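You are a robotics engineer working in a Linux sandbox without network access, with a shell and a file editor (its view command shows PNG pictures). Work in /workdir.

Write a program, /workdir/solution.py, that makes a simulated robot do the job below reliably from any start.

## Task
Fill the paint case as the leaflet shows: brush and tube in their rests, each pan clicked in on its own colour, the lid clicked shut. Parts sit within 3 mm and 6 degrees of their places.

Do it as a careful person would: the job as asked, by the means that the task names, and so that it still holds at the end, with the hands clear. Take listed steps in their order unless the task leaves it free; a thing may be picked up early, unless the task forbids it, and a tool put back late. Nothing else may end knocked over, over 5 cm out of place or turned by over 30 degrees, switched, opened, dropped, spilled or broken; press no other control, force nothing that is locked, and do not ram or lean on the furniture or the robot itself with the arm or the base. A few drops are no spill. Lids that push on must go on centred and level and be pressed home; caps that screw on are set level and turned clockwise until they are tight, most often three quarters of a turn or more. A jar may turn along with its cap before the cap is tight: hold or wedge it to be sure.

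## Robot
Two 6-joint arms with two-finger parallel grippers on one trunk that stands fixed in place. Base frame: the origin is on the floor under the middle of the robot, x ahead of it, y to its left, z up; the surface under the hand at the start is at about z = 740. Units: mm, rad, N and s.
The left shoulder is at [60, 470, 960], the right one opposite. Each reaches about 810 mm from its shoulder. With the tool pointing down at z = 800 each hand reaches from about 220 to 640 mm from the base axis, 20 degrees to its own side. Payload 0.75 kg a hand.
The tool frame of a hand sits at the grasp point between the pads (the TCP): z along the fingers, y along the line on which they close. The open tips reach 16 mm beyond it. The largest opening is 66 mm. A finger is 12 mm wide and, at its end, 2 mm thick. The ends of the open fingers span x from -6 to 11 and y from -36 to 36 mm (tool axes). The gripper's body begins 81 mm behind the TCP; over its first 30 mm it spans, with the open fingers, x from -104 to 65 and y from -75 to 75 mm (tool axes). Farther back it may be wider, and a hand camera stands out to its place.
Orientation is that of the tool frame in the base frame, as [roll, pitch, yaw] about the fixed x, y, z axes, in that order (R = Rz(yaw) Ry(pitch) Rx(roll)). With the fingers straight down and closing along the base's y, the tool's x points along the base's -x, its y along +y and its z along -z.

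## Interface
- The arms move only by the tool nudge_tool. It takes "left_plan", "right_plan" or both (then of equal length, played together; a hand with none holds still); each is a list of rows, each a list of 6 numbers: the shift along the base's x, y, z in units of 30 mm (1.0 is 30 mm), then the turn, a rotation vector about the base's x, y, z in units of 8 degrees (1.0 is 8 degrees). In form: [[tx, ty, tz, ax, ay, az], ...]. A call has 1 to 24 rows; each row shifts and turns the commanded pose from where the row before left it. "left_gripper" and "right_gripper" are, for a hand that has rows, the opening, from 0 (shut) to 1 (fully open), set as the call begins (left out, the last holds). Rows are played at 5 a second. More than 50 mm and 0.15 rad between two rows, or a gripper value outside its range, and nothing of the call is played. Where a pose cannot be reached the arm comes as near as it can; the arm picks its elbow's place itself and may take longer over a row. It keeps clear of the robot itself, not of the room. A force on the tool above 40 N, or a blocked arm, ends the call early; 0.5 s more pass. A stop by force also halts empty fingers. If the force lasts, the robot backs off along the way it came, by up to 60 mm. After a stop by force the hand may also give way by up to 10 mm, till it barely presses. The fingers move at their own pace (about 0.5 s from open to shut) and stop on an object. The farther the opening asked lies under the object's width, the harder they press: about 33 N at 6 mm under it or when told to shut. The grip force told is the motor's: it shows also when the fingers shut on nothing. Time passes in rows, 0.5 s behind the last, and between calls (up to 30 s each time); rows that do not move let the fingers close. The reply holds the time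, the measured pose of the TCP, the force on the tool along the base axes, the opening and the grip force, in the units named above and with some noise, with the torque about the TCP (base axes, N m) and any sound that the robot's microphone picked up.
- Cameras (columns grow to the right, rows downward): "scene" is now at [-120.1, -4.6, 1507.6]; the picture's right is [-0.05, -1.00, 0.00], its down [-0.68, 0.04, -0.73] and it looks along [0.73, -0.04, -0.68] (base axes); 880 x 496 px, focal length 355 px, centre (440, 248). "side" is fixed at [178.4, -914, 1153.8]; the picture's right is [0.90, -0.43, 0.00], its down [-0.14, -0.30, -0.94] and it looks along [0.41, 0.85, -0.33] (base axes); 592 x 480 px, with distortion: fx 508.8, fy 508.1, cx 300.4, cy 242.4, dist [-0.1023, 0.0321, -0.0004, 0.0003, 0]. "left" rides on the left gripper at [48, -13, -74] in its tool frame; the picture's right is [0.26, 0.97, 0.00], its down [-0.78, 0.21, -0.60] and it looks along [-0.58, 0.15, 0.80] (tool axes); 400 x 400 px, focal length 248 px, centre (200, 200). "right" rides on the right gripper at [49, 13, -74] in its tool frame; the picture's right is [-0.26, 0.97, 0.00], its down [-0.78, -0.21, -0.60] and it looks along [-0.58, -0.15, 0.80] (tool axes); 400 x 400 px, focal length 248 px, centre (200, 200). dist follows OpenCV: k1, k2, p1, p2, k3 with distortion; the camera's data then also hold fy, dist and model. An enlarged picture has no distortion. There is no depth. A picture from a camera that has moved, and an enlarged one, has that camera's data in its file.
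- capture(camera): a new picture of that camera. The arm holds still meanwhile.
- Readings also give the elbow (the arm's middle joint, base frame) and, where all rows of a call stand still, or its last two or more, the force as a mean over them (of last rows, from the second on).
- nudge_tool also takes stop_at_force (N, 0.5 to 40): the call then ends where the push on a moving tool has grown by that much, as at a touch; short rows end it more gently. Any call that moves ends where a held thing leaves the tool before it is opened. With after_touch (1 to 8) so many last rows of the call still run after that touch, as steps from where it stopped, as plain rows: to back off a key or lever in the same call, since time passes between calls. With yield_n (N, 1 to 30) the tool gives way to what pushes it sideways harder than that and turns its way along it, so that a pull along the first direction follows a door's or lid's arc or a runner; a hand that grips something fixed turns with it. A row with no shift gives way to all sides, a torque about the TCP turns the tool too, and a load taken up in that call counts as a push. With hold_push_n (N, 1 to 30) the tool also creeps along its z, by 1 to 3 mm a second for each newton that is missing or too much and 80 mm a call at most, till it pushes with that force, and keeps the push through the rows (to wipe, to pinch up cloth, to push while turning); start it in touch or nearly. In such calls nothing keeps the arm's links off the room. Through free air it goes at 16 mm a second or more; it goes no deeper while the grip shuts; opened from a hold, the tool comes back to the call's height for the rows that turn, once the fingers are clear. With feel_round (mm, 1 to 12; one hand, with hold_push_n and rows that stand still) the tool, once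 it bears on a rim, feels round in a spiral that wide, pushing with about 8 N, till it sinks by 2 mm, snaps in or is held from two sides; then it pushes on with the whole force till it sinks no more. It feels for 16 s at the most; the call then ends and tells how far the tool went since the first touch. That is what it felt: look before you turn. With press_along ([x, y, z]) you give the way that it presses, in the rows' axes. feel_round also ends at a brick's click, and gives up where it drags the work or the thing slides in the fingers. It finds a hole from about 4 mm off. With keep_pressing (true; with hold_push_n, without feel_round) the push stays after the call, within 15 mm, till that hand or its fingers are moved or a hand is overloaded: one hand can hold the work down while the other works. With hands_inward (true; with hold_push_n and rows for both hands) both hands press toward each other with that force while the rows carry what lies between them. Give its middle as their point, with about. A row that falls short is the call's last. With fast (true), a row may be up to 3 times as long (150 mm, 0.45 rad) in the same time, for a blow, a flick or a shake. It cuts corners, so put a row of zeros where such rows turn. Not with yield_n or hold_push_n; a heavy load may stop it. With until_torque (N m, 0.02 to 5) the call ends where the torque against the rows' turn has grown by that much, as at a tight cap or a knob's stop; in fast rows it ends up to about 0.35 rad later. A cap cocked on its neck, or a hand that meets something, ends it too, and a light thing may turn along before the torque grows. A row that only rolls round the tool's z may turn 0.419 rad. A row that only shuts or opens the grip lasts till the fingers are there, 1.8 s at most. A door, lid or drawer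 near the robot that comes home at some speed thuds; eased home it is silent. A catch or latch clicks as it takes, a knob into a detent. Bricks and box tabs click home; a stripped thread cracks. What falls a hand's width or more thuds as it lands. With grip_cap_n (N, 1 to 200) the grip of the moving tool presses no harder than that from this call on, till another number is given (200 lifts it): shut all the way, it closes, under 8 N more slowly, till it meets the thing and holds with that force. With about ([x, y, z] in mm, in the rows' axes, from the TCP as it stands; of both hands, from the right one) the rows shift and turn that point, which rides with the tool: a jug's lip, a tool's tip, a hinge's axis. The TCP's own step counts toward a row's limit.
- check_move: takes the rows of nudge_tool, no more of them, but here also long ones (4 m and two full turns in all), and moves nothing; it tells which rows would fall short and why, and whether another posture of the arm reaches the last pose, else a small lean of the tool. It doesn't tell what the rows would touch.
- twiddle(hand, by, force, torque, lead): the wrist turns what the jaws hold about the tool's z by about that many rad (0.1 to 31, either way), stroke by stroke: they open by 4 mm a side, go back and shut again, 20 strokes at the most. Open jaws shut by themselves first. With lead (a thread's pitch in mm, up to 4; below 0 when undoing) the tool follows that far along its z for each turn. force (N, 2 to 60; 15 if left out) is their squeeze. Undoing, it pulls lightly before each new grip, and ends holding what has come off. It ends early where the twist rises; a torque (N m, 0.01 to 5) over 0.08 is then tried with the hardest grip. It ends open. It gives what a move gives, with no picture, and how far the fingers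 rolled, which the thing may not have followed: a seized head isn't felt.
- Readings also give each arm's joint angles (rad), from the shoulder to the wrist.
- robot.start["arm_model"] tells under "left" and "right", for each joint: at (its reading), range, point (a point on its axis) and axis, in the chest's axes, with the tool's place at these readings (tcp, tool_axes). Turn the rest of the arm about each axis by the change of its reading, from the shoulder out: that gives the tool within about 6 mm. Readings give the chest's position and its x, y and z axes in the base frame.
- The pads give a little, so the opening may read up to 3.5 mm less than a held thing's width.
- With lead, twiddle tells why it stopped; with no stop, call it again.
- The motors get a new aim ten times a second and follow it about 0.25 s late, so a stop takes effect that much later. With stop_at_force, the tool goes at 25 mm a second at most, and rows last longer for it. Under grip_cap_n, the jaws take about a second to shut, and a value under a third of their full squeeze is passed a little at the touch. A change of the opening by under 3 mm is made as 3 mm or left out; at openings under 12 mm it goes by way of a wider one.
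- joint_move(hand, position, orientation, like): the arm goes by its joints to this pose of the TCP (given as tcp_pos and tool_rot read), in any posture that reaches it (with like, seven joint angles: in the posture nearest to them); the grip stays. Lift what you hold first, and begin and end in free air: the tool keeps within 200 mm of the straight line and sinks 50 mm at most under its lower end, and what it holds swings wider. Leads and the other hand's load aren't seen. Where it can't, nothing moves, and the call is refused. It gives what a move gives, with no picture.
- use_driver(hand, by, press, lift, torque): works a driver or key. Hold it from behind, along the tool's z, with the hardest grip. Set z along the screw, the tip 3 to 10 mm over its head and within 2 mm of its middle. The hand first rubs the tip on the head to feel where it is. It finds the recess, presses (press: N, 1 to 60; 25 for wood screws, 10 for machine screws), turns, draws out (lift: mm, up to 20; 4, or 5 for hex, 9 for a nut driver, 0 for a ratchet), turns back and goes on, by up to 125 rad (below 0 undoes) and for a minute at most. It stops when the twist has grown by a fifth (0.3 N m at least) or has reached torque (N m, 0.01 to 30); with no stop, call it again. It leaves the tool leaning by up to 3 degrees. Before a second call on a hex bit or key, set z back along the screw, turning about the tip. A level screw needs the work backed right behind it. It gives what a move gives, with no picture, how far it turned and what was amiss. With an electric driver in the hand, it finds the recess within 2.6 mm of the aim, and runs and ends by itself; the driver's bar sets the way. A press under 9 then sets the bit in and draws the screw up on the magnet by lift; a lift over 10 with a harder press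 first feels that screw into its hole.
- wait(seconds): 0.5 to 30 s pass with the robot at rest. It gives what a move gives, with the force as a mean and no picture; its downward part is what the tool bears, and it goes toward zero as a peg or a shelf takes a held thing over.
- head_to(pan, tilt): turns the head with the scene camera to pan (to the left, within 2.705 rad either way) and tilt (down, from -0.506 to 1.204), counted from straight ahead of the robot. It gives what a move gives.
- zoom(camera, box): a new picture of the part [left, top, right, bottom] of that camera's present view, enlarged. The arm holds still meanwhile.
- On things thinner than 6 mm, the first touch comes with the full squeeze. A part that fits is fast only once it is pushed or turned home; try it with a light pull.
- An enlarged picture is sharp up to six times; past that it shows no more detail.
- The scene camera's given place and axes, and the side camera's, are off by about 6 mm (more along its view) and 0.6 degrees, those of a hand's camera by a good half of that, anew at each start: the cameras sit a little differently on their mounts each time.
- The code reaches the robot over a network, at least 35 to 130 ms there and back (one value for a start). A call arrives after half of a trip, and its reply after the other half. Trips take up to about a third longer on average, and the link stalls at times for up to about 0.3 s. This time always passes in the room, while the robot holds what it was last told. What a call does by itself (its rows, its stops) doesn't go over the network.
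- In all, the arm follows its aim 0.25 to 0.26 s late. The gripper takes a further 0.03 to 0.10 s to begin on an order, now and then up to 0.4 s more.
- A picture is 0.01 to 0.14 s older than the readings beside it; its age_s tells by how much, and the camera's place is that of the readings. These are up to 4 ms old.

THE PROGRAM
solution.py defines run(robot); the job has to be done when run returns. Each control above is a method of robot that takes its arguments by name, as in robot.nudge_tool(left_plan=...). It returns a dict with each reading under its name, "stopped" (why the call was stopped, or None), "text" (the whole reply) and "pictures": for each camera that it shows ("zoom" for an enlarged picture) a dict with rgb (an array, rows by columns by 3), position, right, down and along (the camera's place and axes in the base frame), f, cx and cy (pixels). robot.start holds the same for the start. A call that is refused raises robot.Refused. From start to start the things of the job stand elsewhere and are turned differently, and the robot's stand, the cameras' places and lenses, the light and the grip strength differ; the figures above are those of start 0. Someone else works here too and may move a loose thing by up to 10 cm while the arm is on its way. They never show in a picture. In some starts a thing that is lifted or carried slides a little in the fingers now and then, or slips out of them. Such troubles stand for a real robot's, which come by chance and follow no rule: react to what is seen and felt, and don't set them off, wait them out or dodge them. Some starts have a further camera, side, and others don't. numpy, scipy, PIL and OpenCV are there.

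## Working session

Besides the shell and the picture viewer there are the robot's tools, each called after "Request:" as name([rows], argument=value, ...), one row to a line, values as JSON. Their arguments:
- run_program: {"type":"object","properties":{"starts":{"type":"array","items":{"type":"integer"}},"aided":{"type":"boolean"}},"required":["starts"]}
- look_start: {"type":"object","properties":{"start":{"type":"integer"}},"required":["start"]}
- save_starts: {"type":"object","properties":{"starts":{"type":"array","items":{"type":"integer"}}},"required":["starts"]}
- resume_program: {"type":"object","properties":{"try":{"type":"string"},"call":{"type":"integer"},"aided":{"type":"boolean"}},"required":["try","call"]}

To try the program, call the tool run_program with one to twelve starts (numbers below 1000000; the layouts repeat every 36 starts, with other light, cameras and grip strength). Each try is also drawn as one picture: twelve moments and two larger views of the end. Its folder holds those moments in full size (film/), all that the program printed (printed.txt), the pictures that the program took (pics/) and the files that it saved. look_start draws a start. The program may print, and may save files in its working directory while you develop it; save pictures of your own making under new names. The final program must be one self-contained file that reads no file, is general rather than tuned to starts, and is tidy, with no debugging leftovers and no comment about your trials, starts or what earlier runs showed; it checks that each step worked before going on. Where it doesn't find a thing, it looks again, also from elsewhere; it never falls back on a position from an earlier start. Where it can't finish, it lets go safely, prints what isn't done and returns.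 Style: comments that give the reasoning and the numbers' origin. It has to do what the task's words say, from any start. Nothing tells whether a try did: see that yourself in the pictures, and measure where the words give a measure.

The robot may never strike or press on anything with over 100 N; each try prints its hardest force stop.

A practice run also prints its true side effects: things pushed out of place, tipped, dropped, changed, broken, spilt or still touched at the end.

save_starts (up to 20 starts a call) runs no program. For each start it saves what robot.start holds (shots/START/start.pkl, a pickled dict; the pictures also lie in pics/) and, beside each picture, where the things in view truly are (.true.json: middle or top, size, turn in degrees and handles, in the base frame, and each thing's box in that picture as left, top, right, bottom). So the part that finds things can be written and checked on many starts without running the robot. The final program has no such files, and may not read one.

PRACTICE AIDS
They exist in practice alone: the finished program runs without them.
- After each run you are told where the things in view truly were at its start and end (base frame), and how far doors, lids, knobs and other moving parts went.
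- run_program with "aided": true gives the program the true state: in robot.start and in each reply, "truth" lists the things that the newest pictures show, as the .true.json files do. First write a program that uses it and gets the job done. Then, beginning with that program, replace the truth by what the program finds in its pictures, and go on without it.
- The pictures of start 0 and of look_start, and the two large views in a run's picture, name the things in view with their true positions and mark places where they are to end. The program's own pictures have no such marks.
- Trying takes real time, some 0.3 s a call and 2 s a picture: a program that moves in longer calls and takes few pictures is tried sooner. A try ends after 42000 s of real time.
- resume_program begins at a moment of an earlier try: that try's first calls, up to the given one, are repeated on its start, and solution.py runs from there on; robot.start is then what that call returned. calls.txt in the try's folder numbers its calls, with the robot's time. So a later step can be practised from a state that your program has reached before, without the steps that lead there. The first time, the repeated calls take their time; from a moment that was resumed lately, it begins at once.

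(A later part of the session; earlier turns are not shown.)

Request:
run_program(starts=[52,66,69,64,56,38,41,53,54,55], aided=true)

```text
start 52: the program ran to its end; ended at 991 s after 380 calls; force stops 0; side effects: none; picture: runs/026_start52/film.png
truly, at the start (base frame, mm): paint case middle [523.0, 4.0, 747.0], turned 10.0 degrees; short brush middle [650.0, 396.0, 754.0], turned -90.0 degrees; paint tube middle [632.0, 224.0, 751.0], turned -1.0 degrees; teal paint pan middle [450.0, 425.0, 751.0], turned 90.0 degrees; red paint pan middle [453.0, 333.0, 751.0], turned 20.0 degrees; black paint pan middle [464.0, 280.0, 751.0], turned 90.0 degrees; yellow paint pan middle [515.0, 425.0, 751.0], turned 90.0 degrees; purple paint pan middle [520.0, 317.0, 751.0], turned -93.0 degrees; white paint pan middle [518.0, 246.0, 751.0], turned 118.0 degrees; green paint pan middle [580.0, 425.0, 751.0], turned 90.0 degrees; pink paint pan middle [519.0, 368.0, 751.0], turned 65.0 degrees; blue paint pan middle [445.0, -166.0, 751.0], turned 90.0 degrees; brown paint pan middle [511.0, -166.0, 751.0], turned 90.0 degrees; orange paint pan middle [592.0, -183.0, 751.0], turned -100.0 degrees; grey paint pan middle [643.0, -165.0, 751.0], turned 90.0 degrees; case lid middle [545.0, -303.0, 762.0], turned 0.0 degrees
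truly, at the end (base frame, mm): paint case middle [341.0, 6.0, 747.0], turned 80.0 degrees; short brush middle [650.0, 396.0, 754.0], turned -89.0 degrees; paint tube middle [641.0, 228.0, 751.0], turned 0.0 degrees; teal paint pan middle [451.0, 425.0, 751.0], turned 90.0 degrees; red paint pan middle [454.0, 334.0, 751.0], turned 20.0 degrees; black paint pan middle [466.0, 280.0, 751.0], turned 90.0 degrees; yellow paint pan middle [516.0, 425.0, 751.0], turned 90.0 degrees; purple paint pan middle [521.0, 318.0, 751.0], turned -93.0 degrees; white paint pan middle [520.0, 242.0, 751.0], turned 117.0 degrees; green paint pan middle [581.0, 425.0, 751.0], turned 90.0 degrees; pink paint pan middle [520.0, 368.0, 751.0], turned 65.0 degrees; blue paint pan middle [445.0, -166.0, 751.0], turned 90.0 degrees; brown paint pan middle [511.0, -166.0, 751.0], turned 90.0 degrees; orange paint pan middle [592.0, -183.0, 751.0], turned -100.0 degrees; grey paint pan middle [643.0, -165.0, 751.0], turned 90.0 degrees; case lid middle [545.0, -303.0, 762.0], turned 0.0 degrees
VERDICT ['tube [ 187.4 -256.9   -4. ]', 'brush [ 476.7 -236.6   -1. ]', 'red [361.6 -90.3  -2. ]', 'yellow [ 538.  -135.6   -2. ]', 'orange [ -85.5 -316.    -2. ]', 'blue [-246.3 -168.3   -2. ]', 'purple [ 281.5 -159.1   -2. ]', 'pink [ 368.6 -149.4   -2. ]', 'green [ 511.3 -127.6   -2. ]', 'teal [526.7   0.4  -2. ]', 'brown [-120.9 -161.3   -2. ]', 'grey [-173.  -291.1   -2. ]', 'white [168.5 -99.3  -2. ]', 'black [272.5 -39.5  -2. ]', 'lid [-268.9 -254.6   -3. ]'] ['tube [ 187.4 -256.9   -4. ] -80', 'brush [ 476.7 -236.6   -1. ] -169']
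84 Setback: the fingers missed the tube.
123 Setback: the fingers missed the tube.
152 Setback: the fingers missed the tube.
203 Setback: something is in the fingers' way.
258 Setback: the fingers missed the tube.
303 Setback: the fingers missed the tube.
346 Setback: the fingers missed the tube.
375 Setback: the fingers missed the tube.
379 Not in place: tube, brush, red, yellow, orange, blue, purple, pink, green, teal, brown, grey, white, black, lid.
calls 380 sim 991s real 1168s

start 66: the program ran to its end; ended at 962 s after 526 calls; force stops 0; side effects: none; picture: runs/026_start66/film.png
truly, at the start (base frame, mm): paint case middle [552.0, -23.0, 747.0], turned -21.0 degrees; short brush middle [645.0, 348.0, 754.0], turned -88.0 degrees; paint tube middle [600.0, 177.0, 751.0], turned -172.0 degrees; teal paint pan middle [444.0, 371.0, 751.0], turned 92.0 degrees; red paint pan middle [472.0, 317.0, 751.0], turned 128.0 degrees; black paint pan middle [449.0, 221.0, 751.0], turned 92.0 degrees; yellow paint pan middle [509.0, 373.0, 751.0], turned 92.0 degrees; purple paint pan middle [524.0, 282.0, 751.0], turned 76.0 degrees; white paint pan middle [514.0, 223.0, 751.0], turned 92.0 degrees; green paint pan middle [574.0, 375.0, 751.0], turned 92.0 degrees; pink paint pan middle [582.0, 273.0, 751.0], turned 121.0 degrees; blue paint pan middle [446.0, -228.0, 751.0], turned 90.0 degrees; brown paint pan middle [512.0, -228.0, 751.0], turned 90.0 degrees; orange paint pan middle [560.0, -247.0, 751.0], turned 19.0 degrees; grey paint pan middle [644.0, -228.0, 751.0], turned 90.0 degrees; case lid middle [545.0, -365.0, 762.0], turned 0.0 degrees
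truly, at the end (base frame, mm): paint case middle [354.0, 13.0, 747.0], turned -111.0 degrees; short brush middle [368.0, 50.0, 755.0], turned -111.0 degrees; paint tube middle [324.0, -64.0, 755.0], turned -111.0 degrees; teal paint pan middle [355.0, 115.0, 753.0], turned 52.0 degrees; red paint pan middle [394.0, 18.0, 753.0], turned 89.0 degrees; black paint pan middle [314.0, 9.0, 753.0], turned 53.0 degrees; yellow paint pan middle [422.0, 89.0, 753.0], turned 47.0 degrees; purple paint pan middle [367.0, -53.0, 753.0], turned 35.0 degrees; white paint pan middle [286.0, -62.0, 753.0], turned 43.0 degrees; green paint pan middle [341.0, 79.0, 753.0], turned 50.0 degrees; pink paint pan middle [381.0, -17.0, 753.0], turned 77.0 degrees; blue paint pan middle [353.0, -88.0, 753.0], turned 93.0 degrees; brown paint pan middle [327.0, 44.0, 753.0], turned 130.0 degrees; orange paint pan middle [408.0, 53.0, 753.0], turned 55.0 degrees; grey paint pan middle [300.0, -27.0, 753.0], turned -176.0 degrees; case lid middle [354.0, 13.0, 765.0], turned 69.0 degrees
VERDICT ok ['tube [-0.7 -0.4  0. ] 0', 'brush [-0.6 -0.2  0. ] 0']
395 Setback: the fingers missed the grey.
525 The case is filled and shut.
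calls 526 sim 962s real 1225s

start 69: the program ran to its end; ended at 1005 s after 531 calls; force stops 0; side effects: none; picture: runs/026_start69/film.png
truly, at the start (base frame, mm): paint case middle [549.0, -119.0, 747.0], turned -145.0 degrees; short brush middle [700.0, 246.0, 754.0], turned -90.0 degrees; paint tube middle [701.0, 147.0, 751.0], turned 4.0 degrees; teal paint pan middle [500.0, 275.0, 751.0], turned 90.0 degrees; red paint pan middle [488.0, 224.0, 751.0], turned -104.0 degrees; black paint pan middle [486.0, 109.0, 751.0], turned 178.0 degrees; yellow paint pan middle [565.0, 275.0, 751.0], turned 90.0 degrees; purple paint pan middle [572.0, 180.0, 751.0], turned -49.0 degrees; white paint pan middle [595.0, 97.0, 751.0], turned -144.0 degrees; green paint pan middle [630.0, 275.0, 751.0], turned 90.0 degrees; pink paint pan middle [628.0, 228.0, 751.0], turned 18.0 degrees; blue paint pan middle [469.0, -325.0, 751.0], turned 94.0 degrees; brown paint pan middle [535.0, -321.0, 751.0], turned 94.0 degrees; orange paint pan middle [601.0, -317.0, 751.0], turned 94.0 degrees; grey paint pan middle [671.0, -346.0, 751.0], turned 41.0 degrees; case lid middle [576.0, -456.0, 762.0], turned 4.0 degrees
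truly, at the end (base frame, mm): paint case middle [346.0, 20.0, 747.0], turned 96.0 degrees; short brush middle [351.0, -18.0, 755.0], turned 96.0 degrees; paint tube middle [338.0, 103.0, 755.0], turned 96.0 degrees; teal paint pan middle [392.0, -70.0, 753.0], turned 66.0 degrees; red paint pan middle [313.0, -2.0, 753.0], turned -137.0 degrees; black paint pan middle [380.0, 43.0, 753.0], turned 114.0 degrees; yellow paint pan middle [321.0, -78.0, 753.0], turned 41.0 degrees; purple paint pan middle [305.0, 73.0, 753.0], turned -107.0 degrees; white paint pan middle [372.0, 119.0, 753.0], turned -143.0 degrees; green paint pan middle [388.0, -32.0, 753.0], turned 68.0 degrees; pink paint pan middle [309.0, 35.0, 753.0], turned -26.0 degrees; blue paint pan middle [301.0, 111.0, 753.0], turned 146.0 degrees; brown paint pan middle [384.0, 5.0, 753.0], turned 133.0 degrees; orange paint pan middle [317.0, -40.0, 753.0], turned 159.0 degrees; grey paint pan middle [376.0, 81.0, 753.0], turned 89.0 degrees; case lid middle [346.0, 20.0, 765.0], turned 96.0 degrees
VERDICT ok ['tube [ 0.1 -0.7  0. ] 0', 'brush [ 0.7 -1.   0. ] 0']
530 The case is filled and shut.
calls 531 sim 1005s real 1230s

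start 64: the program ran to its end; ended at 449 s after 169 calls; force stops 0; side effects: none; picture: runs/026_start64/film.png
truly, at the start (base frame, mm): paint case middle [568.0, -40.0, 747.0], turned 25.0 degrees; short brush middle [700.0, 346.0, 754.0], turned -90.0 degrees; paint tube middle [700.0, 215.0, 754.0], turned -90.0 degrees; teal paint pan middle [500.0, 375.0, 751.0], turned 90.0 degrees; red paint pan middle [500.0, 300.0, 751.0], turned 90.0 degrees; black paint pan middle [531.0, 221.0, 751.0], turned -136.0 degrees; yellow paint pan middle [565.0, 375.0, 751.0], turned 90.0 degrees; purple paint pan middle [653.0, 207.0, 751.0], turned -143.0 degrees; white paint pan middle [598.0, 221.0, 751.0], turned 10.0 degrees; green paint pan middle [630.0, 375.0, 751.0], turned 90.0 degrees; pink paint pan middle [648.0, 263.0, 751.0], turned -1.0 degrees; blue paint pan middle [496.0, -228.0, 751.0], turned 90.0 degrees; brown paint pan middle [562.0, -228.0, 751.0], turned 90.0 degrees; orange paint pan middle [628.0, -228.0, 751.0], turned 90.0 degrees; grey paint pan middle [681.0, -263.0, 751.0], turned 145.0 degrees; case lid middle [595.0, -365.0, 762.0], turned 0.0 degrees
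truly, at the end (base frame, mm): paint case middle [337.0, 10.0, 747.0], turned 84.0 degrees; short brush middle [710.0, 345.0, 754.0], turned -88.0 degrees; paint tube middle [714.0, 214.0, 754.0], turned -88.0 degrees; teal paint pan middle [509.0, 368.0, 751.0], turned 92.0 degrees; red paint pan middle [511.0, 293.0, 751.0], turned 92.0 degrees; black paint pan middle [544.0, 215.0, 751.0], turned -134.0 degrees; yellow paint pan middle [574.0, 370.0, 751.0], turned 92.0 degrees; purple paint pan middle [667.0, 204.0, 751.0], turned -142.0 degrees; white paint pan middle [611.0, 217.0, 751.0], turned 12.0 degrees; green paint pan middle [639.0, 372.0, 751.0], turned 92.0 degrees; pink paint pan middle [660.0, 260.0, 751.0], turned 0.0 degrees; blue paint pan middle [496.0, -228.0, 751.0], turned 90.0 degrees; brown paint pan middle [562.0, -228.0, 751.0], turned 90.0 degrees; orange paint pan middle [628.0, -228.0, 751.0], turned 90.0 degrees; grey paint pan middle [681.0, -263.0, 751.0], turned 145.0 degrees; case lid middle [595.0, -365.0, 762.0], turned 0.0 degrees
VERDICT ['tube [ 159.  -353.6   -1. ]', 'brush [ 411.2 -335.9   -1. ]', 'red [ 318.6 -179.5   -2. ]', 'yellow [ 477.8 -234.1   -2. ]', 'orange [-149.3 -350.3   -2. ]', 'blue [-315.1 -219.    -2. ]', 'purple [ 170.4 -343.9   -2. ]', 'pink [ 263.4 -331.1   -2. ]', 'green [ 448.6 -226.5   -2. ]', 'teal [469.  -97.6  -2. ]', 'brown [-194.2 -212.6   -2. ]', 'grey [-292.5 -334.7   -2. ]', 'white [ 139.5 -214.9   -2. ]', 'black [ 206.5 -148.4   -2. ]', 'lid [-346.  -295.8   -3. ]'] ['tube [ 159.  -353.6   -1. ] -172', 'brush [ 411.2 -335.9   -1. ] -172']
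75 Setback: there is no way to take the tube.
87 Setback: there is no way to take the tube.
103 Setback: there is no way to take the tube.
123 Setback: there is no way to take the tube.
151 Setback: there is no way to take the tube.
160 Setback: there is no way to take the tube.
166 Setback: there is no way to take the tube.
168 Setback: there is no way to take the tube.
168 Not in place: tube, brush, red, yellow, orange, blue, purple, pink, green, teal, brown, grey, white, black, lid.
calls 169 sim 436s real 561s

start 56: the program ran to its end; ended at 986 s after 535 calls; force stops 0; side effects: none; picture: runs/026_start56/film.png
truly, at the start (base frame, mm): paint case middle [547.0, -85.0, 747.0], turned 28.0 degrees; short brush middle [641.0, 250.0, 754.0], turned -89.0 degrees; paint tube middle [568.0, 102.0, 751.0], turned 112.0 degrees; teal paint pan middle [441.0, 274.0, 751.0], turned 91.0 degrees; red paint pan middle [477.0, 180.0, 751.0], turned 6.0 degrees; black paint pan middle [444.0, 124.0, 751.0], turned 91.0 degrees; yellow paint pan middle [506.0, 276.0, 751.0], turned 91.0 degrees; purple paint pan middle [516.0, 229.0, 751.0], turned -170.0 degrees; white paint pan middle [531.0, 165.0, 751.0], turned -177.0 degrees; green paint pan middle [571.0, 277.0, 751.0], turned 91.0 degrees; pink paint pan middle [585.0, 216.0, 751.0], turned 114.0 degrees; blue paint pan middle [446.0, -328.0, 751.0], turned 90.0 degrees; brown paint pan middle [512.0, -328.0, 751.0], turned 90.0 degrees; orange paint pan middle [588.0, -369.0, 751.0], turned -87.0 degrees; grey paint pan middle [644.0, -328.0, 751.0], turned 90.0 degrees; case lid middle [545.0, -465.0, 762.0], turned 0.0 degrees
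truly, at the end (base frame, mm): paint case middle [330.0, 1.0, 747.0], turned -73.0 degrees; short brush middle [318.0, 38.0, 755.0], turned -73.0 degrees; paint tube middle [354.0, -77.0, 755.0], turned -73.0 degrees; teal paint pan middle [267.0, 81.0, 753.0], turned 100.0 degrees; red paint pan middle [359.0, 30.0, 753.0], turned 0.0 degrees; black paint pan middle [301.0, -28.0, 753.0], turned 65.0 degrees; yellow paint pan middle [336.0, 102.0, 753.0], turned 59.0 degrees; purple paint pan middle [381.0, -43.0, 753.0], turned 171.0 degrees; white paint pan middle [324.0, -100.0, 753.0], turned 152.0 degrees; green paint pan middle [279.0, 45.0, 753.0], turned 28.0 degrees; pink paint pan middle [370.0, -6.0, 753.0], turned 91.0 degrees; blue paint pan middle [393.0, -79.0, 753.0], turned 124.0 degrees; brown paint pan middle [290.0, 8.0, 753.0], turned 143.0 degrees; orange paint pan middle [347.0, 66.0, 753.0], turned -74.0 degrees; grey paint pan middle [313.0, -64.0, 753.0], turned 137.0 degrees; case lid middle [330.0, 1.0, 765.0], turned 107.0 degrees
VERDICT ok ['tube [-1.7  0.1  0. ] 0', 'brush [ 0.1 -0.7  0. ] 0']
534 The case is filled and shut.
calls 535 sim 986s real 1255s

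start 38: the program ran to its end; ended at 914 s after 511 calls; force stops 0; side effects: none; picture: runs/026_start38/film.png
truly, at the start (base frame, mm): paint case middle [491.0, -130.0, 747.0], turned 36.0 degrees; short brush middle [631.0, 207.0, 754.0], turned -92.0 degrees; paint tube middle [573.0, 84.0, 751.0], turned -67.0 degrees; teal paint pan middle [433.0, 244.0, 751.0], turned 88.0 degrees; red paint pan middle [485.0, 194.0, 751.0], turned 116.0 degrees; black paint pan middle [426.0, 94.0, 751.0], turned 88.0 degrees; yellow paint pan middle [498.0, 242.0, 751.0], turned 88.0 degrees; purple paint pan middle [482.0, 143.0, 751.0], turned -87.0 degrees; white paint pan middle [491.0, 92.0, 751.0], turned 88.0 degrees; green paint pan middle [563.0, 239.0, 751.0], turned 88.0 degrees; pink paint pan middle [586.0, 176.0, 751.0], turned -27.0 degrees; blue paint pan middle [440.0, -358.0, 751.0], turned 95.0 degrees; brown paint pan middle [497.0, -375.0, 751.0], turned -87.0 degrees; orange paint pan middle [571.0, -346.0, 751.0], turned 95.0 degrees; grey paint pan middle [644.0, -326.0, 751.0], turned -140.0 degrees; case lid middle [550.0, -486.0, 762.0], turned 5.0 degrees
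truly, at the end (base frame, mm): paint case middle [374.0, -62.0, 747.0], turned -5.0 degrees; short brush middle [335.0, -58.0, 755.0], turned -4.0 degrees; paint tube middle [457.0, -68.0, 755.0], turned -5.0 degrees; teal paint pan middle [276.0, -90.0, 753.0], turned 125.0 degrees; red paint pan middle [358.0, -24.0, 753.0], turned 97.0 degrees; black paint pan middle [390.0, -99.0, 753.0], turned 96.0 degrees; yellow paint pan middle [282.0, -18.0, 753.0], turned 40.0 degrees; purple paint pan middle [433.0, -30.0, 753.0], turned -93.0 degrees; white paint pan middle [466.0, -105.0, 753.0], turned 158.0 degrees; green paint pan middle [314.0, -93.0, 753.0], turned 47.0 degrees; pink paint pan middle [396.0, -27.0, 753.0], turned -37.0 degrees; blue paint pan middle [471.0, -33.0, 753.0], turned 123.0 degrees; brown paint pan middle [352.0, -96.0, 753.0], turned -58.0 degrees; orange paint pan middle [320.0, -21.0, 753.0], turned 106.0 degrees; grey paint pan middle [428.0, -102.0, 753.0], turned -98.0 degrees; case lid middle [374.0, -62.0, 765.0], turned -4.0 degrees
VERDICT ok ['tube [-0.1  1.3  0. ] 0', 'brush [-0.2  0.6  0. ] 1']
307 Setback: the teal is not where it was.
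510 The case is filled and shut.
calls 511 sim 913s real 1157s

start 41: the program ran to its end; ended at 1133 s after 622 calls; force stops 0; side effects: none; picture: runs/026_start41/film.png
truly, at the start (base frame, mm): paint case middle [511.0, -14.0, 747.0], turned -84.0 degrees; short brush middle [650.0, 346.0, 754.0], turned -90.0 degrees; paint tube middle [650.0, 215.0, 754.0], turned -90.0 degrees; teal paint pan middle [450.0, 375.0, 751.0], turned 90.0 degrees; red paint pan middle [490.0, 271.0, 751.0], turned 19.0 degrees; black paint pan middle [450.0, 225.0, 751.0], turned 90.0 degrees; yellow paint pan middle [515.0, 375.0, 751.0], turned 90.0 degrees; purple paint pan middle [549.0, 322.0, 751.0], turned 15.0 degrees; white paint pan middle [552.0, 263.0, 751.0], turned -88.0 degrees; green paint pan middle [580.0, 375.0, 751.0], turned 90.0 degrees; pink paint pan middle [566.0, 210.0, 751.0], turned -167.0 degrees; blue paint pan middle [446.0, -228.0, 751.0], turned 90.0 degrees; brown paint pan middle [512.0, -228.0, 751.0], turned 90.0 degrees; orange paint pan middle [578.0, -228.0, 751.0], turned 90.0 degrees; grey paint pan middle [635.0, -261.0, 751.0], turned 83.0 degrees; case lid middle [545.0, -365.0, 762.0], turned 0.0 degrees
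truly, at the end (base frame, mm): paint case middle [391.0, 4.0, 747.0], turned -164.0 degrees; short brush middle [428.0, 15.0, 755.0], turned -164.0 degrees; paint tube middle [312.0, -19.0, 755.0], turned -164.0 degrees; teal paint pan middle [472.0, 66.0, 753.0], turned 71.0 degrees; red paint pan middle [419.0, -25.0, 753.0], turned 4.0 degrees; black paint pan middle [363.0, 34.0, 753.0], turned 92.0 degrees; yellow paint pan middle [492.0, -4.0, 753.0], turned 55.0 degrees; purple paint pan middle [346.0, -46.0, 753.0], turned 2.0 degrees; white paint pan middle [290.0, 12.0, 753.0], turned -172.0 degrees; green paint pan middle [436.0, 55.0, 753.0], turned 104.0 degrees; pink paint pan middle [383.0, -35.0, 753.0], turned -153.0 degrees; blue paint pan middle [310.0, -57.0, 753.0], turned 123.0 degrees; brown paint pan middle [399.0, 44.0, 753.0], turned 132.0 degrees; orange paint pan middle [456.0, -14.0, 753.0], turned 122.0 degrees; grey paint pan middle [326.0, 23.0, 753.0], turned 69.0 degrees; case lid middle [391.0, 4.0, 765.0], turned 16.0 degrees
VERDICT ok ['tube [-1.   0.3  0. ] 0', 'brush [ 0.4 -0.4  0. ] 0']
556 Setback: the right arm stopped: stopped in row 5 (right hand): the held thing left the tool; the commanded pose is now the measured one.
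621 The case is filled and shut.
calls 622 sim 1133s real 1433s

start 53: the program ran to its end; ended at 1004 s after 588 calls; force stops 0; side effects: none; picture: runs/026_start53/film.png
truly, at the start (base frame, mm): paint case middle [546.0, -8.0, 747.0], turned 103.0 degrees; short brush middle [650.0, 346.0, 754.0], turned -90.0 degrees; paint tube middle [595.0, 235.0, 751.0], turned -67.0 degrees; teal paint pan middle [450.0, 375.0, 751.0], turned 90.0 degrees; red paint pan middle [521.0, 321.0, 751.0], turned 38.0 degrees; black paint pan middle [445.0, 206.0, 751.0], turned -35.0 degrees; yellow paint pan middle [515.0, 375.0, 751.0], turned 90.0 degrees; purple paint pan middle [500.0, 271.0, 751.0], turned -83.0 degrees; white paint pan middle [547.0, 212.0, 751.0], turned 9.0 degrees; green paint pan middle [580.0, 375.0, 751.0], turned 90.0 degrees; pink paint pan middle [458.0, 328.0, 751.0], turned 22.0 degrees; blue paint pan middle [446.0, -228.0, 751.0], turned 90.0 degrees; brown paint pan middle [512.0, -228.0, 751.0], turned 90.0 degrees; orange paint pan middle [565.0, -240.0, 751.0], turned 69.0 degrees; grey paint pan middle [644.0, -228.0, 751.0], turned 90.0 degrees; case lid middle [545.0, -365.0, 762.0], turned 0.0 degrees
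truly, at the end (base frame, mm): paint case middle [345.0, 11.0, 747.0], turned 92.0 degrees; short brush middle [347.0, -28.0, 755.0], turned 92.0 degrees; paint tube middle [342.0, 92.0, 755.0], turned 92.0 degrees; teal paint pan middle [385.0, -83.0, 753.0], turned 65.0 degrees; red paint pan middle [310.0, -10.0, 753.0], turned 34.0 degrees; black paint pan middle [381.0, 31.0, 753.0], turned -61.0 degrees; yellow paint pan middle [313.0, -86.0, 753.0], turned 36.0 degrees; purple paint pan middle [307.0, 66.0, 753.0], turned -103.0 degrees; white paint pan middle [378.0, 107.0, 753.0], turned -19.0 degrees; green paint pan middle [383.0, -45.0, 753.0], turned 40.0 degrees; pink paint pan middle [309.0, 28.0, 753.0], turned -4.0 degrees; blue paint pan middle [306.0, 104.0, 753.0], turned 118.0 degrees; brown paint pan middle [382.0, -7.0, 753.0], turned 115.0 degrees; orange paint pan middle [312.0, -48.0, 753.0], turned 102.0 degrees; grey paint pan middle [379.0, 69.0, 753.0], turned 123.0 degrees; case lid middle [345.0, 11.0, 765.0], turned 92.0 degrees
VERDICT ok ['tube [-2.2  0.2  0. ] 0', 'brush [-0.  -0.6  0. ] 0']
587 The case is filled and shut.
calls 588 sim 1004s real 1300s

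start 54: the program ran to its end; ended at 888 s after 504 calls; force stops 0; side effects: none; picture: runs/026_start54/film.png
truly, at the start (base frame, mm): paint case middle [575.0, -50.0, 747.0], turned -82.0 degrees; short brush middle [640.0, 291.0, 754.0], turned -91.0 degrees; paint tube middle [637.0, 160.0, 754.0], turned -91.0 degrees; teal paint pan middle [441.0, 324.0, 751.0], turned 89.0 degrees; red paint pan middle [426.0, 221.0, 751.0], turned 116.0 degrees; black paint pan middle [448.0, 154.0, 751.0], turned -173.0 degrees; yellow paint pan middle [506.0, 323.0, 751.0], turned 89.0 degrees; purple paint pan middle [520.0, 253.0, 751.0], turned -161.0 degrees; white paint pan middle [556.0, 182.0, 751.0], turned 117.0 degrees; green paint pan middle [571.0, 322.0, 751.0], turned 89.0 degrees; pink paint pan middle [569.0, 247.0, 751.0], turned 89.0 degrees; blue paint pan middle [447.0, -271.0, 751.0], turned 91.0 degrees; brown paint pan middle [501.0, -263.0, 751.0], turned 28.0 degrees; orange paint pan middle [571.0, -292.0, 751.0], turned 111.0 degrees; grey paint pan middle [645.0, -268.0, 751.0], turned 91.0 degrees; case lid middle [548.0, -406.0, 762.0], turned 1.0 degrees
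truly, at the end (base frame, mm): paint case middle [341.0, -30.0, 747.0], turned -104.0 degrees; short brush middle [350.0, 9.0, 755.0], turned -104.0 degrees; paint tube middle [321.0, -110.0, 755.0], turned -104.0 degrees; teal paint pan middle [329.0, 71.0, 753.0], turned 129.0 degrees; red paint pan middle [380.0, -20.0, 753.0], turned 75.0 degrees; black paint pan middle [301.0, -40.0, 753.0], turned 156.0 degrees; yellow paint pan middle [399.0, 53.0, 753.0], turned 130.0 degrees; purple paint pan middle [362.0, -94.0, 753.0], turned 153.0 degrees; white paint pan middle [283.0, -114.0, 753.0], turned 64.0 degrees; green paint pan middle [320.0, 34.0, 753.0], turned 55.0 degrees; pink paint pan middle [371.0, -57.0, 753.0], turned 59.0 degrees; blue paint pan middle [353.0, -131.0, 753.0], turned 116.0 degrees; brown paint pan middle [310.0, -3.0, 753.0], turned 59.0 degrees; orange paint pan middle [389.0, 16.0, 753.0], turned 129.0 degrees; grey paint pan middle [292.0, -77.0, 753.0], turned 143.0 degrees; case lid middle [341.0, -30.0, 765.0], turned 76.0 degrees
VERDICT ok ['tube [-0.8 -0.1  0. ] 0', 'brush [-1.  -0.7  0. ] 0']
56 Setback: the hands' views of the case do not agree.
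503 The case is filled and shut.
calls 504 sim 888s real 1077s

start 55: the program ran to its end; ended at 799 s after 455 calls; force stops 0; side effects: none; picture: runs/026_start55/film.png
truly, at the start (base frame, mm): paint case middle [514.0, -36.0, 747.0], turned -92.0 degrees; short brush middle [630.0, 301.0, 754.0], turned -93.0 degrees; paint tube middle [566.0, 149.0, 751.0], turned -18.0 degrees; teal paint pan middle [432.0, 339.0, 751.0], turned 87.0 degrees; red paint pan middle [415.0, 162.0, 751.0], turned -70.0 degrees; black paint pan middle [569.0, 204.0, 751.0], turned -144.0 degrees; yellow paint pan middle [496.0, 336.0, 751.0], turned 87.0 degrees; purple paint pan middle [463.0, 286.0, 751.0], turned -178.0 degrees; white paint pan middle [443.0, 215.0, 751.0], turned 90.0 degrees; green paint pan middle [561.0, 333.0, 751.0], turned 87.0 degrees; pink paint pan middle [558.0, 258.0, 751.0], turned 87.0 degrees; blue paint pan middle [452.0, -255.0, 751.0], turned 89.0 degrees; brown paint pan middle [510.0, -283.0, 751.0], turned 165.0 degrees; orange paint pan middle [584.0, -258.0, 751.0], turned 89.0 degrees; grey paint pan middle [650.0, -259.0, 751.0], turned 89.0 degrees; case lid middle [549.0, -394.0, 762.0], turned -1.0 degrees
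truly, at the end (base frame, mm): paint case middle [341.0, -15.0, 747.0], turned -103.0 degrees; short brush middle [349.0, 22.0, 755.0], turned -103.0 degrees; paint tube middle [322.0, -96.0, 755.0], turned -103.0 degrees; teal paint pan middle [327.0, 86.0, 753.0], turned 45.0 degrees; red paint pan middle [380.0, -4.0, 753.0], turned -86.0 degrees; black paint pan middle [302.0, -25.0, 753.0], turned 176.0 degrees; yellow paint pan middle [397.0, 70.0, 753.0], turned 90.0 degrees; purple paint pan middle [363.0, -79.0, 753.0], turned 145.0 degrees; white paint pan middle [285.0, -99.0, 753.0], turned 41.0 degrees; green paint pan middle [319.0, 49.0, 753.0], turned 28.0 degrees; pink paint pan middle [372.0, -42.0, 753.0], turned 48.0 degrees; blue paint pan middle [355.0, -116.0, 753.0], turned 115.0 degrees; brown paint pan middle [310.0, 12.0, 753.0], turned -160.0 degrees; orange paint pan middle [389.0, 33.0, 753.0], turned 114.0 degrees; grey paint pan middle [293.0, -62.0, 753.0], turned 150.0 degrees; case lid middle [341.0, -15.0, 765.0], turned 77.0 degrees
VERDICT ok ['tube [-0.1 -0.3  0. ] 0', 'brush [ 1.1 -0.5  0. ] 0']
454 The case is filled and shut.
calls 455 sim 799s real 984s
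```

```bash
cd /workdir; sed -n '/put_in tube/,$p' runs/026_start52/log.txt | grep -v "survey\| off \|slide" | cut -c1-170 | head -52
```

```text
63 == put_in tube t 124.3
63  move left 23.5 -10 [357.6  89.2 755. ]
67  locate tube LYING share 0.76 n 68 moved [-1.7  1.7 -1.7] [0.  0.  0.4] at [634.8 223.3 750.7] -2.0 true ([632.0, 224.0, 751.0], -1.0, 0)
67  move left 27.0 -10 [357.6  89.2 755. ]
70  locate tube ENDWISE share 0.74 n 80 moved [ 0.3 -1.2 -1.4] [-0.   0.  -0.2] at [635.  222.1 749.5] -2.2 true ([632.0, 224.0, 751.0], -1.0, 0)
70  move left 27.0 -10 [357.6  89.2 755. ]
71  settle left 1.2 [-0.8 -0.4  0.8] F [-1.7  0.7 -0.5] lean 15 at [631.4 234.3 770.7]
73  settle left 0.5 [-0.3  0.4  0.1] F [-1.2  0.4 -0.3] lean 15 at [635.5 234.1 755.2]
74 == put_in tube t 166.1
74  move left 5.4 0 [357.6  89.2 755. ]
77  locate tube LYING share 0.77 n 71 moved [ 0.6  8.9 -1.5] [-0.   0.   1.5] at [635.6 221.  749.4] -0.7 true ([633.0, 222.0, 751.0], 0.0, 0)
77  move left 5.3 0 [357.6  89.2 755. ]
80  locate tube ENDWISE share 0.63 n 69 moved [ 0.5 -0.4 -1.7] [ 0.   0.  -0.1] at [636.1 220.6 749.2] -0.8 true ([633.0, 222.0, 751.0], 0.0, 0)
80  move left 5.3 0 [357.6  89.2 755. ]
82  settle left 1.3 [0.1 0.3 1.2] F [-4.8  2.5  0. ] lean 22 at [631.8 218.6 762.4]
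83  settle left 1.1 [-0.6 -0.7  0.6] F [-1.6  1.3  1.1] lean 22 at [637.3 221.1 747.6]
84  grip left 0 -> 18.6 F [-4.7  2.6 -2.4]
84 ## 84 Setback: the fingers missed the tube.
85  grip left 25.6 -> 25.6 F [ 0.9 -2.1 -0.4]
90 == put_in tube t 200.0
90  move left 24.0 -10 [357.5  89.2 755. ]
92  locate tube LYING share 0.75 n 67 moved [-2.3  1.7 -2.2] [0.  0.  0.5] at [635.1 224.5 750.3] -0.4 true ([633.0, 225.0, 751.0], 0.0, 1)
92  move left 26.8 -10 [357.5  89.2 755. ]
95  locate tube ENDWISE share 0.65 n 71 moved [ 0.6 -1.1 -1.2] [-0.  0.  0.] at [635.7 223.4 749.8] -0.4 true ([633.0, 225.0, 751.0], 0.0, 1)
95  move left 26.9 -10 [357.5  89.2 755. ]
96  settle left 1.4 [-0.2  0.6 -1.3] F [ 4.3 -1.7 -0.3] lean 15 at [631.7 235.4 770.8]
97  settle left 1.3 [ 0.6 -1.1  0.2] F [ 6.2 -2.4 -0.7] lean 15 at [635.8 235.4 755.4]
98 == put_in tube t 237.7
98  move left 6.5 0 [357.5  89.2 755. ]
101  locate tube LYING share 0.81 n 77 moved [-0.3 10.4 -1.3] [-0.   0.   0.2] at [635.4 223.8 749.7] -0.2 true ([633.0, 224.0, 751.0], 0.0, 0)
101  move left 26.8 -10 [357.5  89.2 755. ]
104  locate tube ENDWISE share 0.63 n 69 moved [ 0.7 -0.8 -1.5] [-0.   0.  -0.3] at [636.1 223.  749.5] -0.6 true ([633.0, 224.0, 751.0], 0.0, 0)
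104  move left 26.9 -10 [357.5  89.2 755. ]
107  settle left 1.4 [ 1.  -0.4  0.9] F [-2.3  1.   0.4] lean 15 at [632.1 235.  770.8]
108  settle left 1.2 [-0.9 -0.1  0.9] F [-4.6  2.4  0.1] lean 15 at [636.2 235.  755.4]
109 == put_in tube t 271.4
109  move left 5.7 0 [357.5  89.2 755. ]
112  locate tube LYING share 0.74 n 68 moved [ 1.   9.7 -1.3] [-0.  0.  0.] at [637.1 222.6 749.7] -0.5 true ([634.0, 223.0, 751.0], 0.0, 0)
112  move left 5.6 0 [357.5  89.2 755. ]
115  locate tube ENDWISE share 0.66 n 73 moved [ 0.3 -0.5 -1.7] [-0.   0.  -0.2] at [637.3 222.1 749.3] -0.7 true ([634.0, 223.0, 751.0], 0.0, 0)
115  move left 5.3 0 [357.5  89.2 755. ]
118  settle left 0.9 [-0.2  0.9  0.1] F [-4.6  4.3  0. ] lean 22 at [633.1 220.1 762.5]
122  settle left 2.6 [ 0.2 -0.4  2.6] F [-6.2  3.4  0.3] lean 22 at [638.6 222.7 747.7]
123  grip left 0 -> 18.2 F [ 0.1  0.2 -1.5]
123 ## 123 Setback: the fingers missed the tube.
124  grip left 25.2 -> 25.3 F [-4.9  3.9 -0.4]
129 == put_in tube t 309.9
129  move left 31.6 -10 [357.6  89.2 755. ]
131  locate tube LYING share 0.74 n 65 moved [-1.6  1.5 -2.2] [-0.   0.   0.5] at [637.8 224.6 750.3] -0.1 true ([635.0, 225.0, 751.0], 0.0, 0)
131  move left 32.0 -10 [357.6  89.2 755. ]
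134  locate tube ENDWISE share 0.65 n 72 moved [ 0.2 -0.4 -1.6] [ 0.   0.  -0.2] at [638.  224.3 749.4] -0.3 true ([635.0, 225.0, 751.0], 0.0, 0)
134  move left 31.5 -10 [357.6  89.2 755. ]
```

```bash
cd /workdir; sed -n '/put_in tube/,$p' runs/026_start64/log.txt | grep -v "survey\| off \|slide" | cut -c1-170 | head -30; echo; awk '$1>=545 && $1<=580' runs/026_start41/log.txt | cut -c1-170
```

```text
54 == put_in tube t 108.5
54  move left 33.3 10 [352.4  96.2 755. ]
59  locate tube LYING share 0.84 n 70 moved [-3.8  3.5  0.1] [-0.  -0.  -0.3] at [705.5 220.7 752.9] -89.5 true ([700.0, 215.0, 754.0], -90.0, 0)
59  move left 33.5 10 [352.4  96.2 755. ]
62  locate tube ENDWISE share 0.68 n 75 moved [-0.  -0.3 -0.4] [0.  0.  0.1] at [705.1 220.7 752.5] -89.4 true ([700.0, 215.0, 754.0], -90.0, 0)
62  move left 33.5 10 [352.4  96.2 755. ]
65  settle left 1.0 [0.4 0.5 0.8] F [-2.5  1.9 -0.3] lean 36 at [686.2 222.7 769.8]
68  settle left 1.0 [-0.5  0.6  0.7] F [-1.2  0.7 -1.3] lean 36 at [695.3 220.6 756.8]
69 == put_in tube t 156.2
69  move left 35.6 10 [352.4  96.2 755. ]
72  locate tube LYING share 0.81 n 67 moved [ 1.  -3.6  0.1] [-0.  -0.   0.3] at [709.8 219.7 752.6] -89.1 true ([704.0, 214.0, 754.0], -90.0, 0)
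72  move left 34.9 10 [352.4  96.2 755. ]
75  locate tube ENDWISE share 0.69 n 76 moved [-0.4 -0.6 -0.3] [-0.   0.   0.2] at [709.2 220.1 752.3] -88.9 true ([704.0, 214.0, 754.0], -90.0, 0)
75 ## 75 Setback: there is no way to take the tube.
76  grip left 50.8 -> 50.8 F [-0.3  0.2  0.2]
81 == put_in tube t 193.9
81  move left 34.5 10 [352.5  96.3 755. ]
84  locate tube LYING share 0.84 n 69 moved [-3.5  3.3 -0.2] [ 0.  -0.   0.3] at [709.7 219.8 752.3] -89.2 true ([704.0, 214.0, 754.0], -90.0, 0)
84  move left 48.7 2.5 [352.5  96.3 755. ]
87  locate tube ENDWISE share 0.71 n 78 moved [-0.  -0.8 -0. ] [0.  0.  0.3] at [708.8 219.8 752.3] -88.9 true ([704.0, 214.0, 754.0], -90.0, 0)
87 ## 87 Setback: there is no way to take the tube.
88  grip left 50.8 -> 50.8 F [-0.2  1.1  0. ]
93 == put_in tube t 232.4
93  move left 34.5 10 [352.4  96.3 755. ]
96  locate tube LYING share 0.83 n 67 moved [-3.5  3.3  0.2] [-0.  -0.   0.2] at [709.6 219.8 752.7] -89.3 true ([704.0, 214.0, 754.0], -90.0, 0)
96  move left 46.2 2.5 [352.4  96.3 755. ]
99  locate tube ENDWISE share 0.67 n 74 moved [-0.3 -0.8 -0.2] [0.  0.  0.2] at [708.7 220.  752.4] -89.1 true ([704.0, 214.0, 754.0], -90.0, 0)
99  move left 34.7 10 [352.4  96.3 755. ]
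100  settle left 1.0 [ 0.7  0.7 -0.2] F [ 1.7 -1.2 -1.5] lean 40 at [689.3 219.7 769. ]
102  settle left 1.0 [-0.5 -0.7  0.5] F [ 5.4 -2.2 -2.1] lean 40 at [699.5 219.9 756.8]

545  locate brush KNOWN share 0.85 n 92 moved [1.2 0.7 1.7] [-0.  -0.  -0.2] at [427.1  11.3 756.5] -162.8 true ([426.0, 14.0, 755.0], -163.0, 22)
545  locate case KNOWN share 0.79 n 232 moved [-0.4  1.4  0.9] [-0.1  0.  -0.1] at [391.5  -0.4 746.7] -162.7 true ([390.0, 3.0, 747.0], -163.0, 0)
545  inspect brush 0.57 miss [ 1.5 -0.8  0.8] true (array([1.4, 0. , 0. ]), 22)
545 == put_in lid t 990.4
545  move right 0.4 0 [391.5  -0.4 746.7]
549  locate lid LYING share 0.98 n 119 moved [ 1.9  0.3 -0.7] [-0.1 -0.1 -0.1] at [ 547.3 -367.5  743.4] -179.2 true ([545.0, -365.0, 762.0], 0.0, 0)
549  move right 0.4 0 [391.5  -0.4 746.7]
551  locate lid ENDWISE share 0.98 n 123 moved [ 0.7 -0.4 -2.3] [ 0.2 -0.   0. ] at [ 546.6 -367.2  741.8] -179.2 true ([545.0, -365.0, 762.0], 0.0, 0)
551  move right 0.4 0 [391.5  -0.4 746.7]
552  settle right 1.0 [0.5 0.7 0.3] F [-1.5  0.2 -0.4] lean 8 at [ 544.9 -367.1  787.1]
554  settle right 0.5 [ 0.1 -0.5 -0.2] F [0.3 0.3 0.1] lean 8 at [ 547.1 -367.1  771.3]
555  grip right 0 -> 13.2 F [ 1.9 -0.5  0.1]
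556    REPLY nudge_tool stopped in row 5 (right hand): the held thing left the tool; the commanded pose is now the measured one ['stopped in row 5 (right hand): the held 
556 ## 556 Setback: the right arm stopped: stopped in row 5 (right hand): the held thing left the tool; the commanded pose is now the measured one.
557  grip right 7.0 -> 6.0 F [-1.3 -0.4  0.2]
558  FAR right [2.9 2.  8.5] room 0.74 [-2.   0.3 -2.4]
559  FAR right [4.  1.  9.5] room 0.79 [ 0.7 -0.1  0.4]
562 == survey {'tray': [550, -318], 'lid': [549, -364], 'case': [391, 0]}
562    off {'lid': 6, 'case': 3}
562  slide None
564  locate tube KNOWN share 0.89 n 77 moved [-1.  -0.2 -0.9] [-0.  -0.   0.3] at [312.3 -24.1 754.1] -162.4 true ([311.0, -20.0, 755.0], -163.0, 23)
564  locate case KNOWN share 0.74 n 198 moved [-0.1 -0.4  0. ] [-0.2 -0.2  0. ] at [390.9   0.6 746. ] -162.7 true ([390.0, 3.0, 747.0], -163.0, 0)
564  inspect tube 0.31 miss [-0.9  0.1 -1.1] true (array([-1. , -1.1,  0. ]), 23)
566  locate brush KNOWN share 0.84 n 92 moved [0.7 0.9 1.2] [-0.  -0.  -0.3] at [427.7  11.1 756. ] -163.0 true ([426.0, 14.0, 755.0], -163.0, 22)
566  locate case KNOWN share 0.79 n 231 moved [-0.6  1.4  0.7] [-0.2  0.1 -0.1] at [392.   -0.6 746.7] -162.7 true ([390.0, 3.0, 747.0], -163.0, 0)
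566  inspect brush 0.50 miss [ 1.4 -0.6  0.4] true (array([1.4, 0. , 0. ]), 22)
566 == put_in lid t 1032.0
566  move right 0.4 0 [392.   -0.6 746.7]
570  locate lid LYING share 0.99 n 125 moved [3.7 4.7 0.6] [-0.  -0.  -0.2] at [ 545.1 -368.8  744.6] -179.4 true ([543.0, -366.0, 762.0], 0.0, 0)
570  move right 0.4 0 [392.   -0.6 746.7]
572  locate lid ENDWISE share 0.97 n 121 moved [ 0.6 -1.1 -0.9] [0.2 0.  0. ] at [ 544.5 -367.8  743.6] -179.4 true ([543.0, -366.0, 762.0], 0.0, 0)
572  move right 0.4 0 [392.   -0.6 746.7]
573  settle right 0.9 [ 0.6 -0.1 -0.6] F [-2.1 -1.3  0.5] lean 8 at [ 542.8 -367.7  787. ]
575  settle right 0.8 [-0.3  0.  -0.7] F [-0.2 -0.5 -1.4] lean 8 at [ 545.  -367.7  771.2]
576  grip right 0 -> 13.2 F [ 2.7  1.6 -0.2]
579  locate case KNOWN share 0.81 n 159 moved [-0.  -1.6  0.9] [-0.1 -0.3  0.2] at [391.5   0.9 747.6] -162.6 true ([390.0, 3.0, 747.0], -163.0, 0)
```

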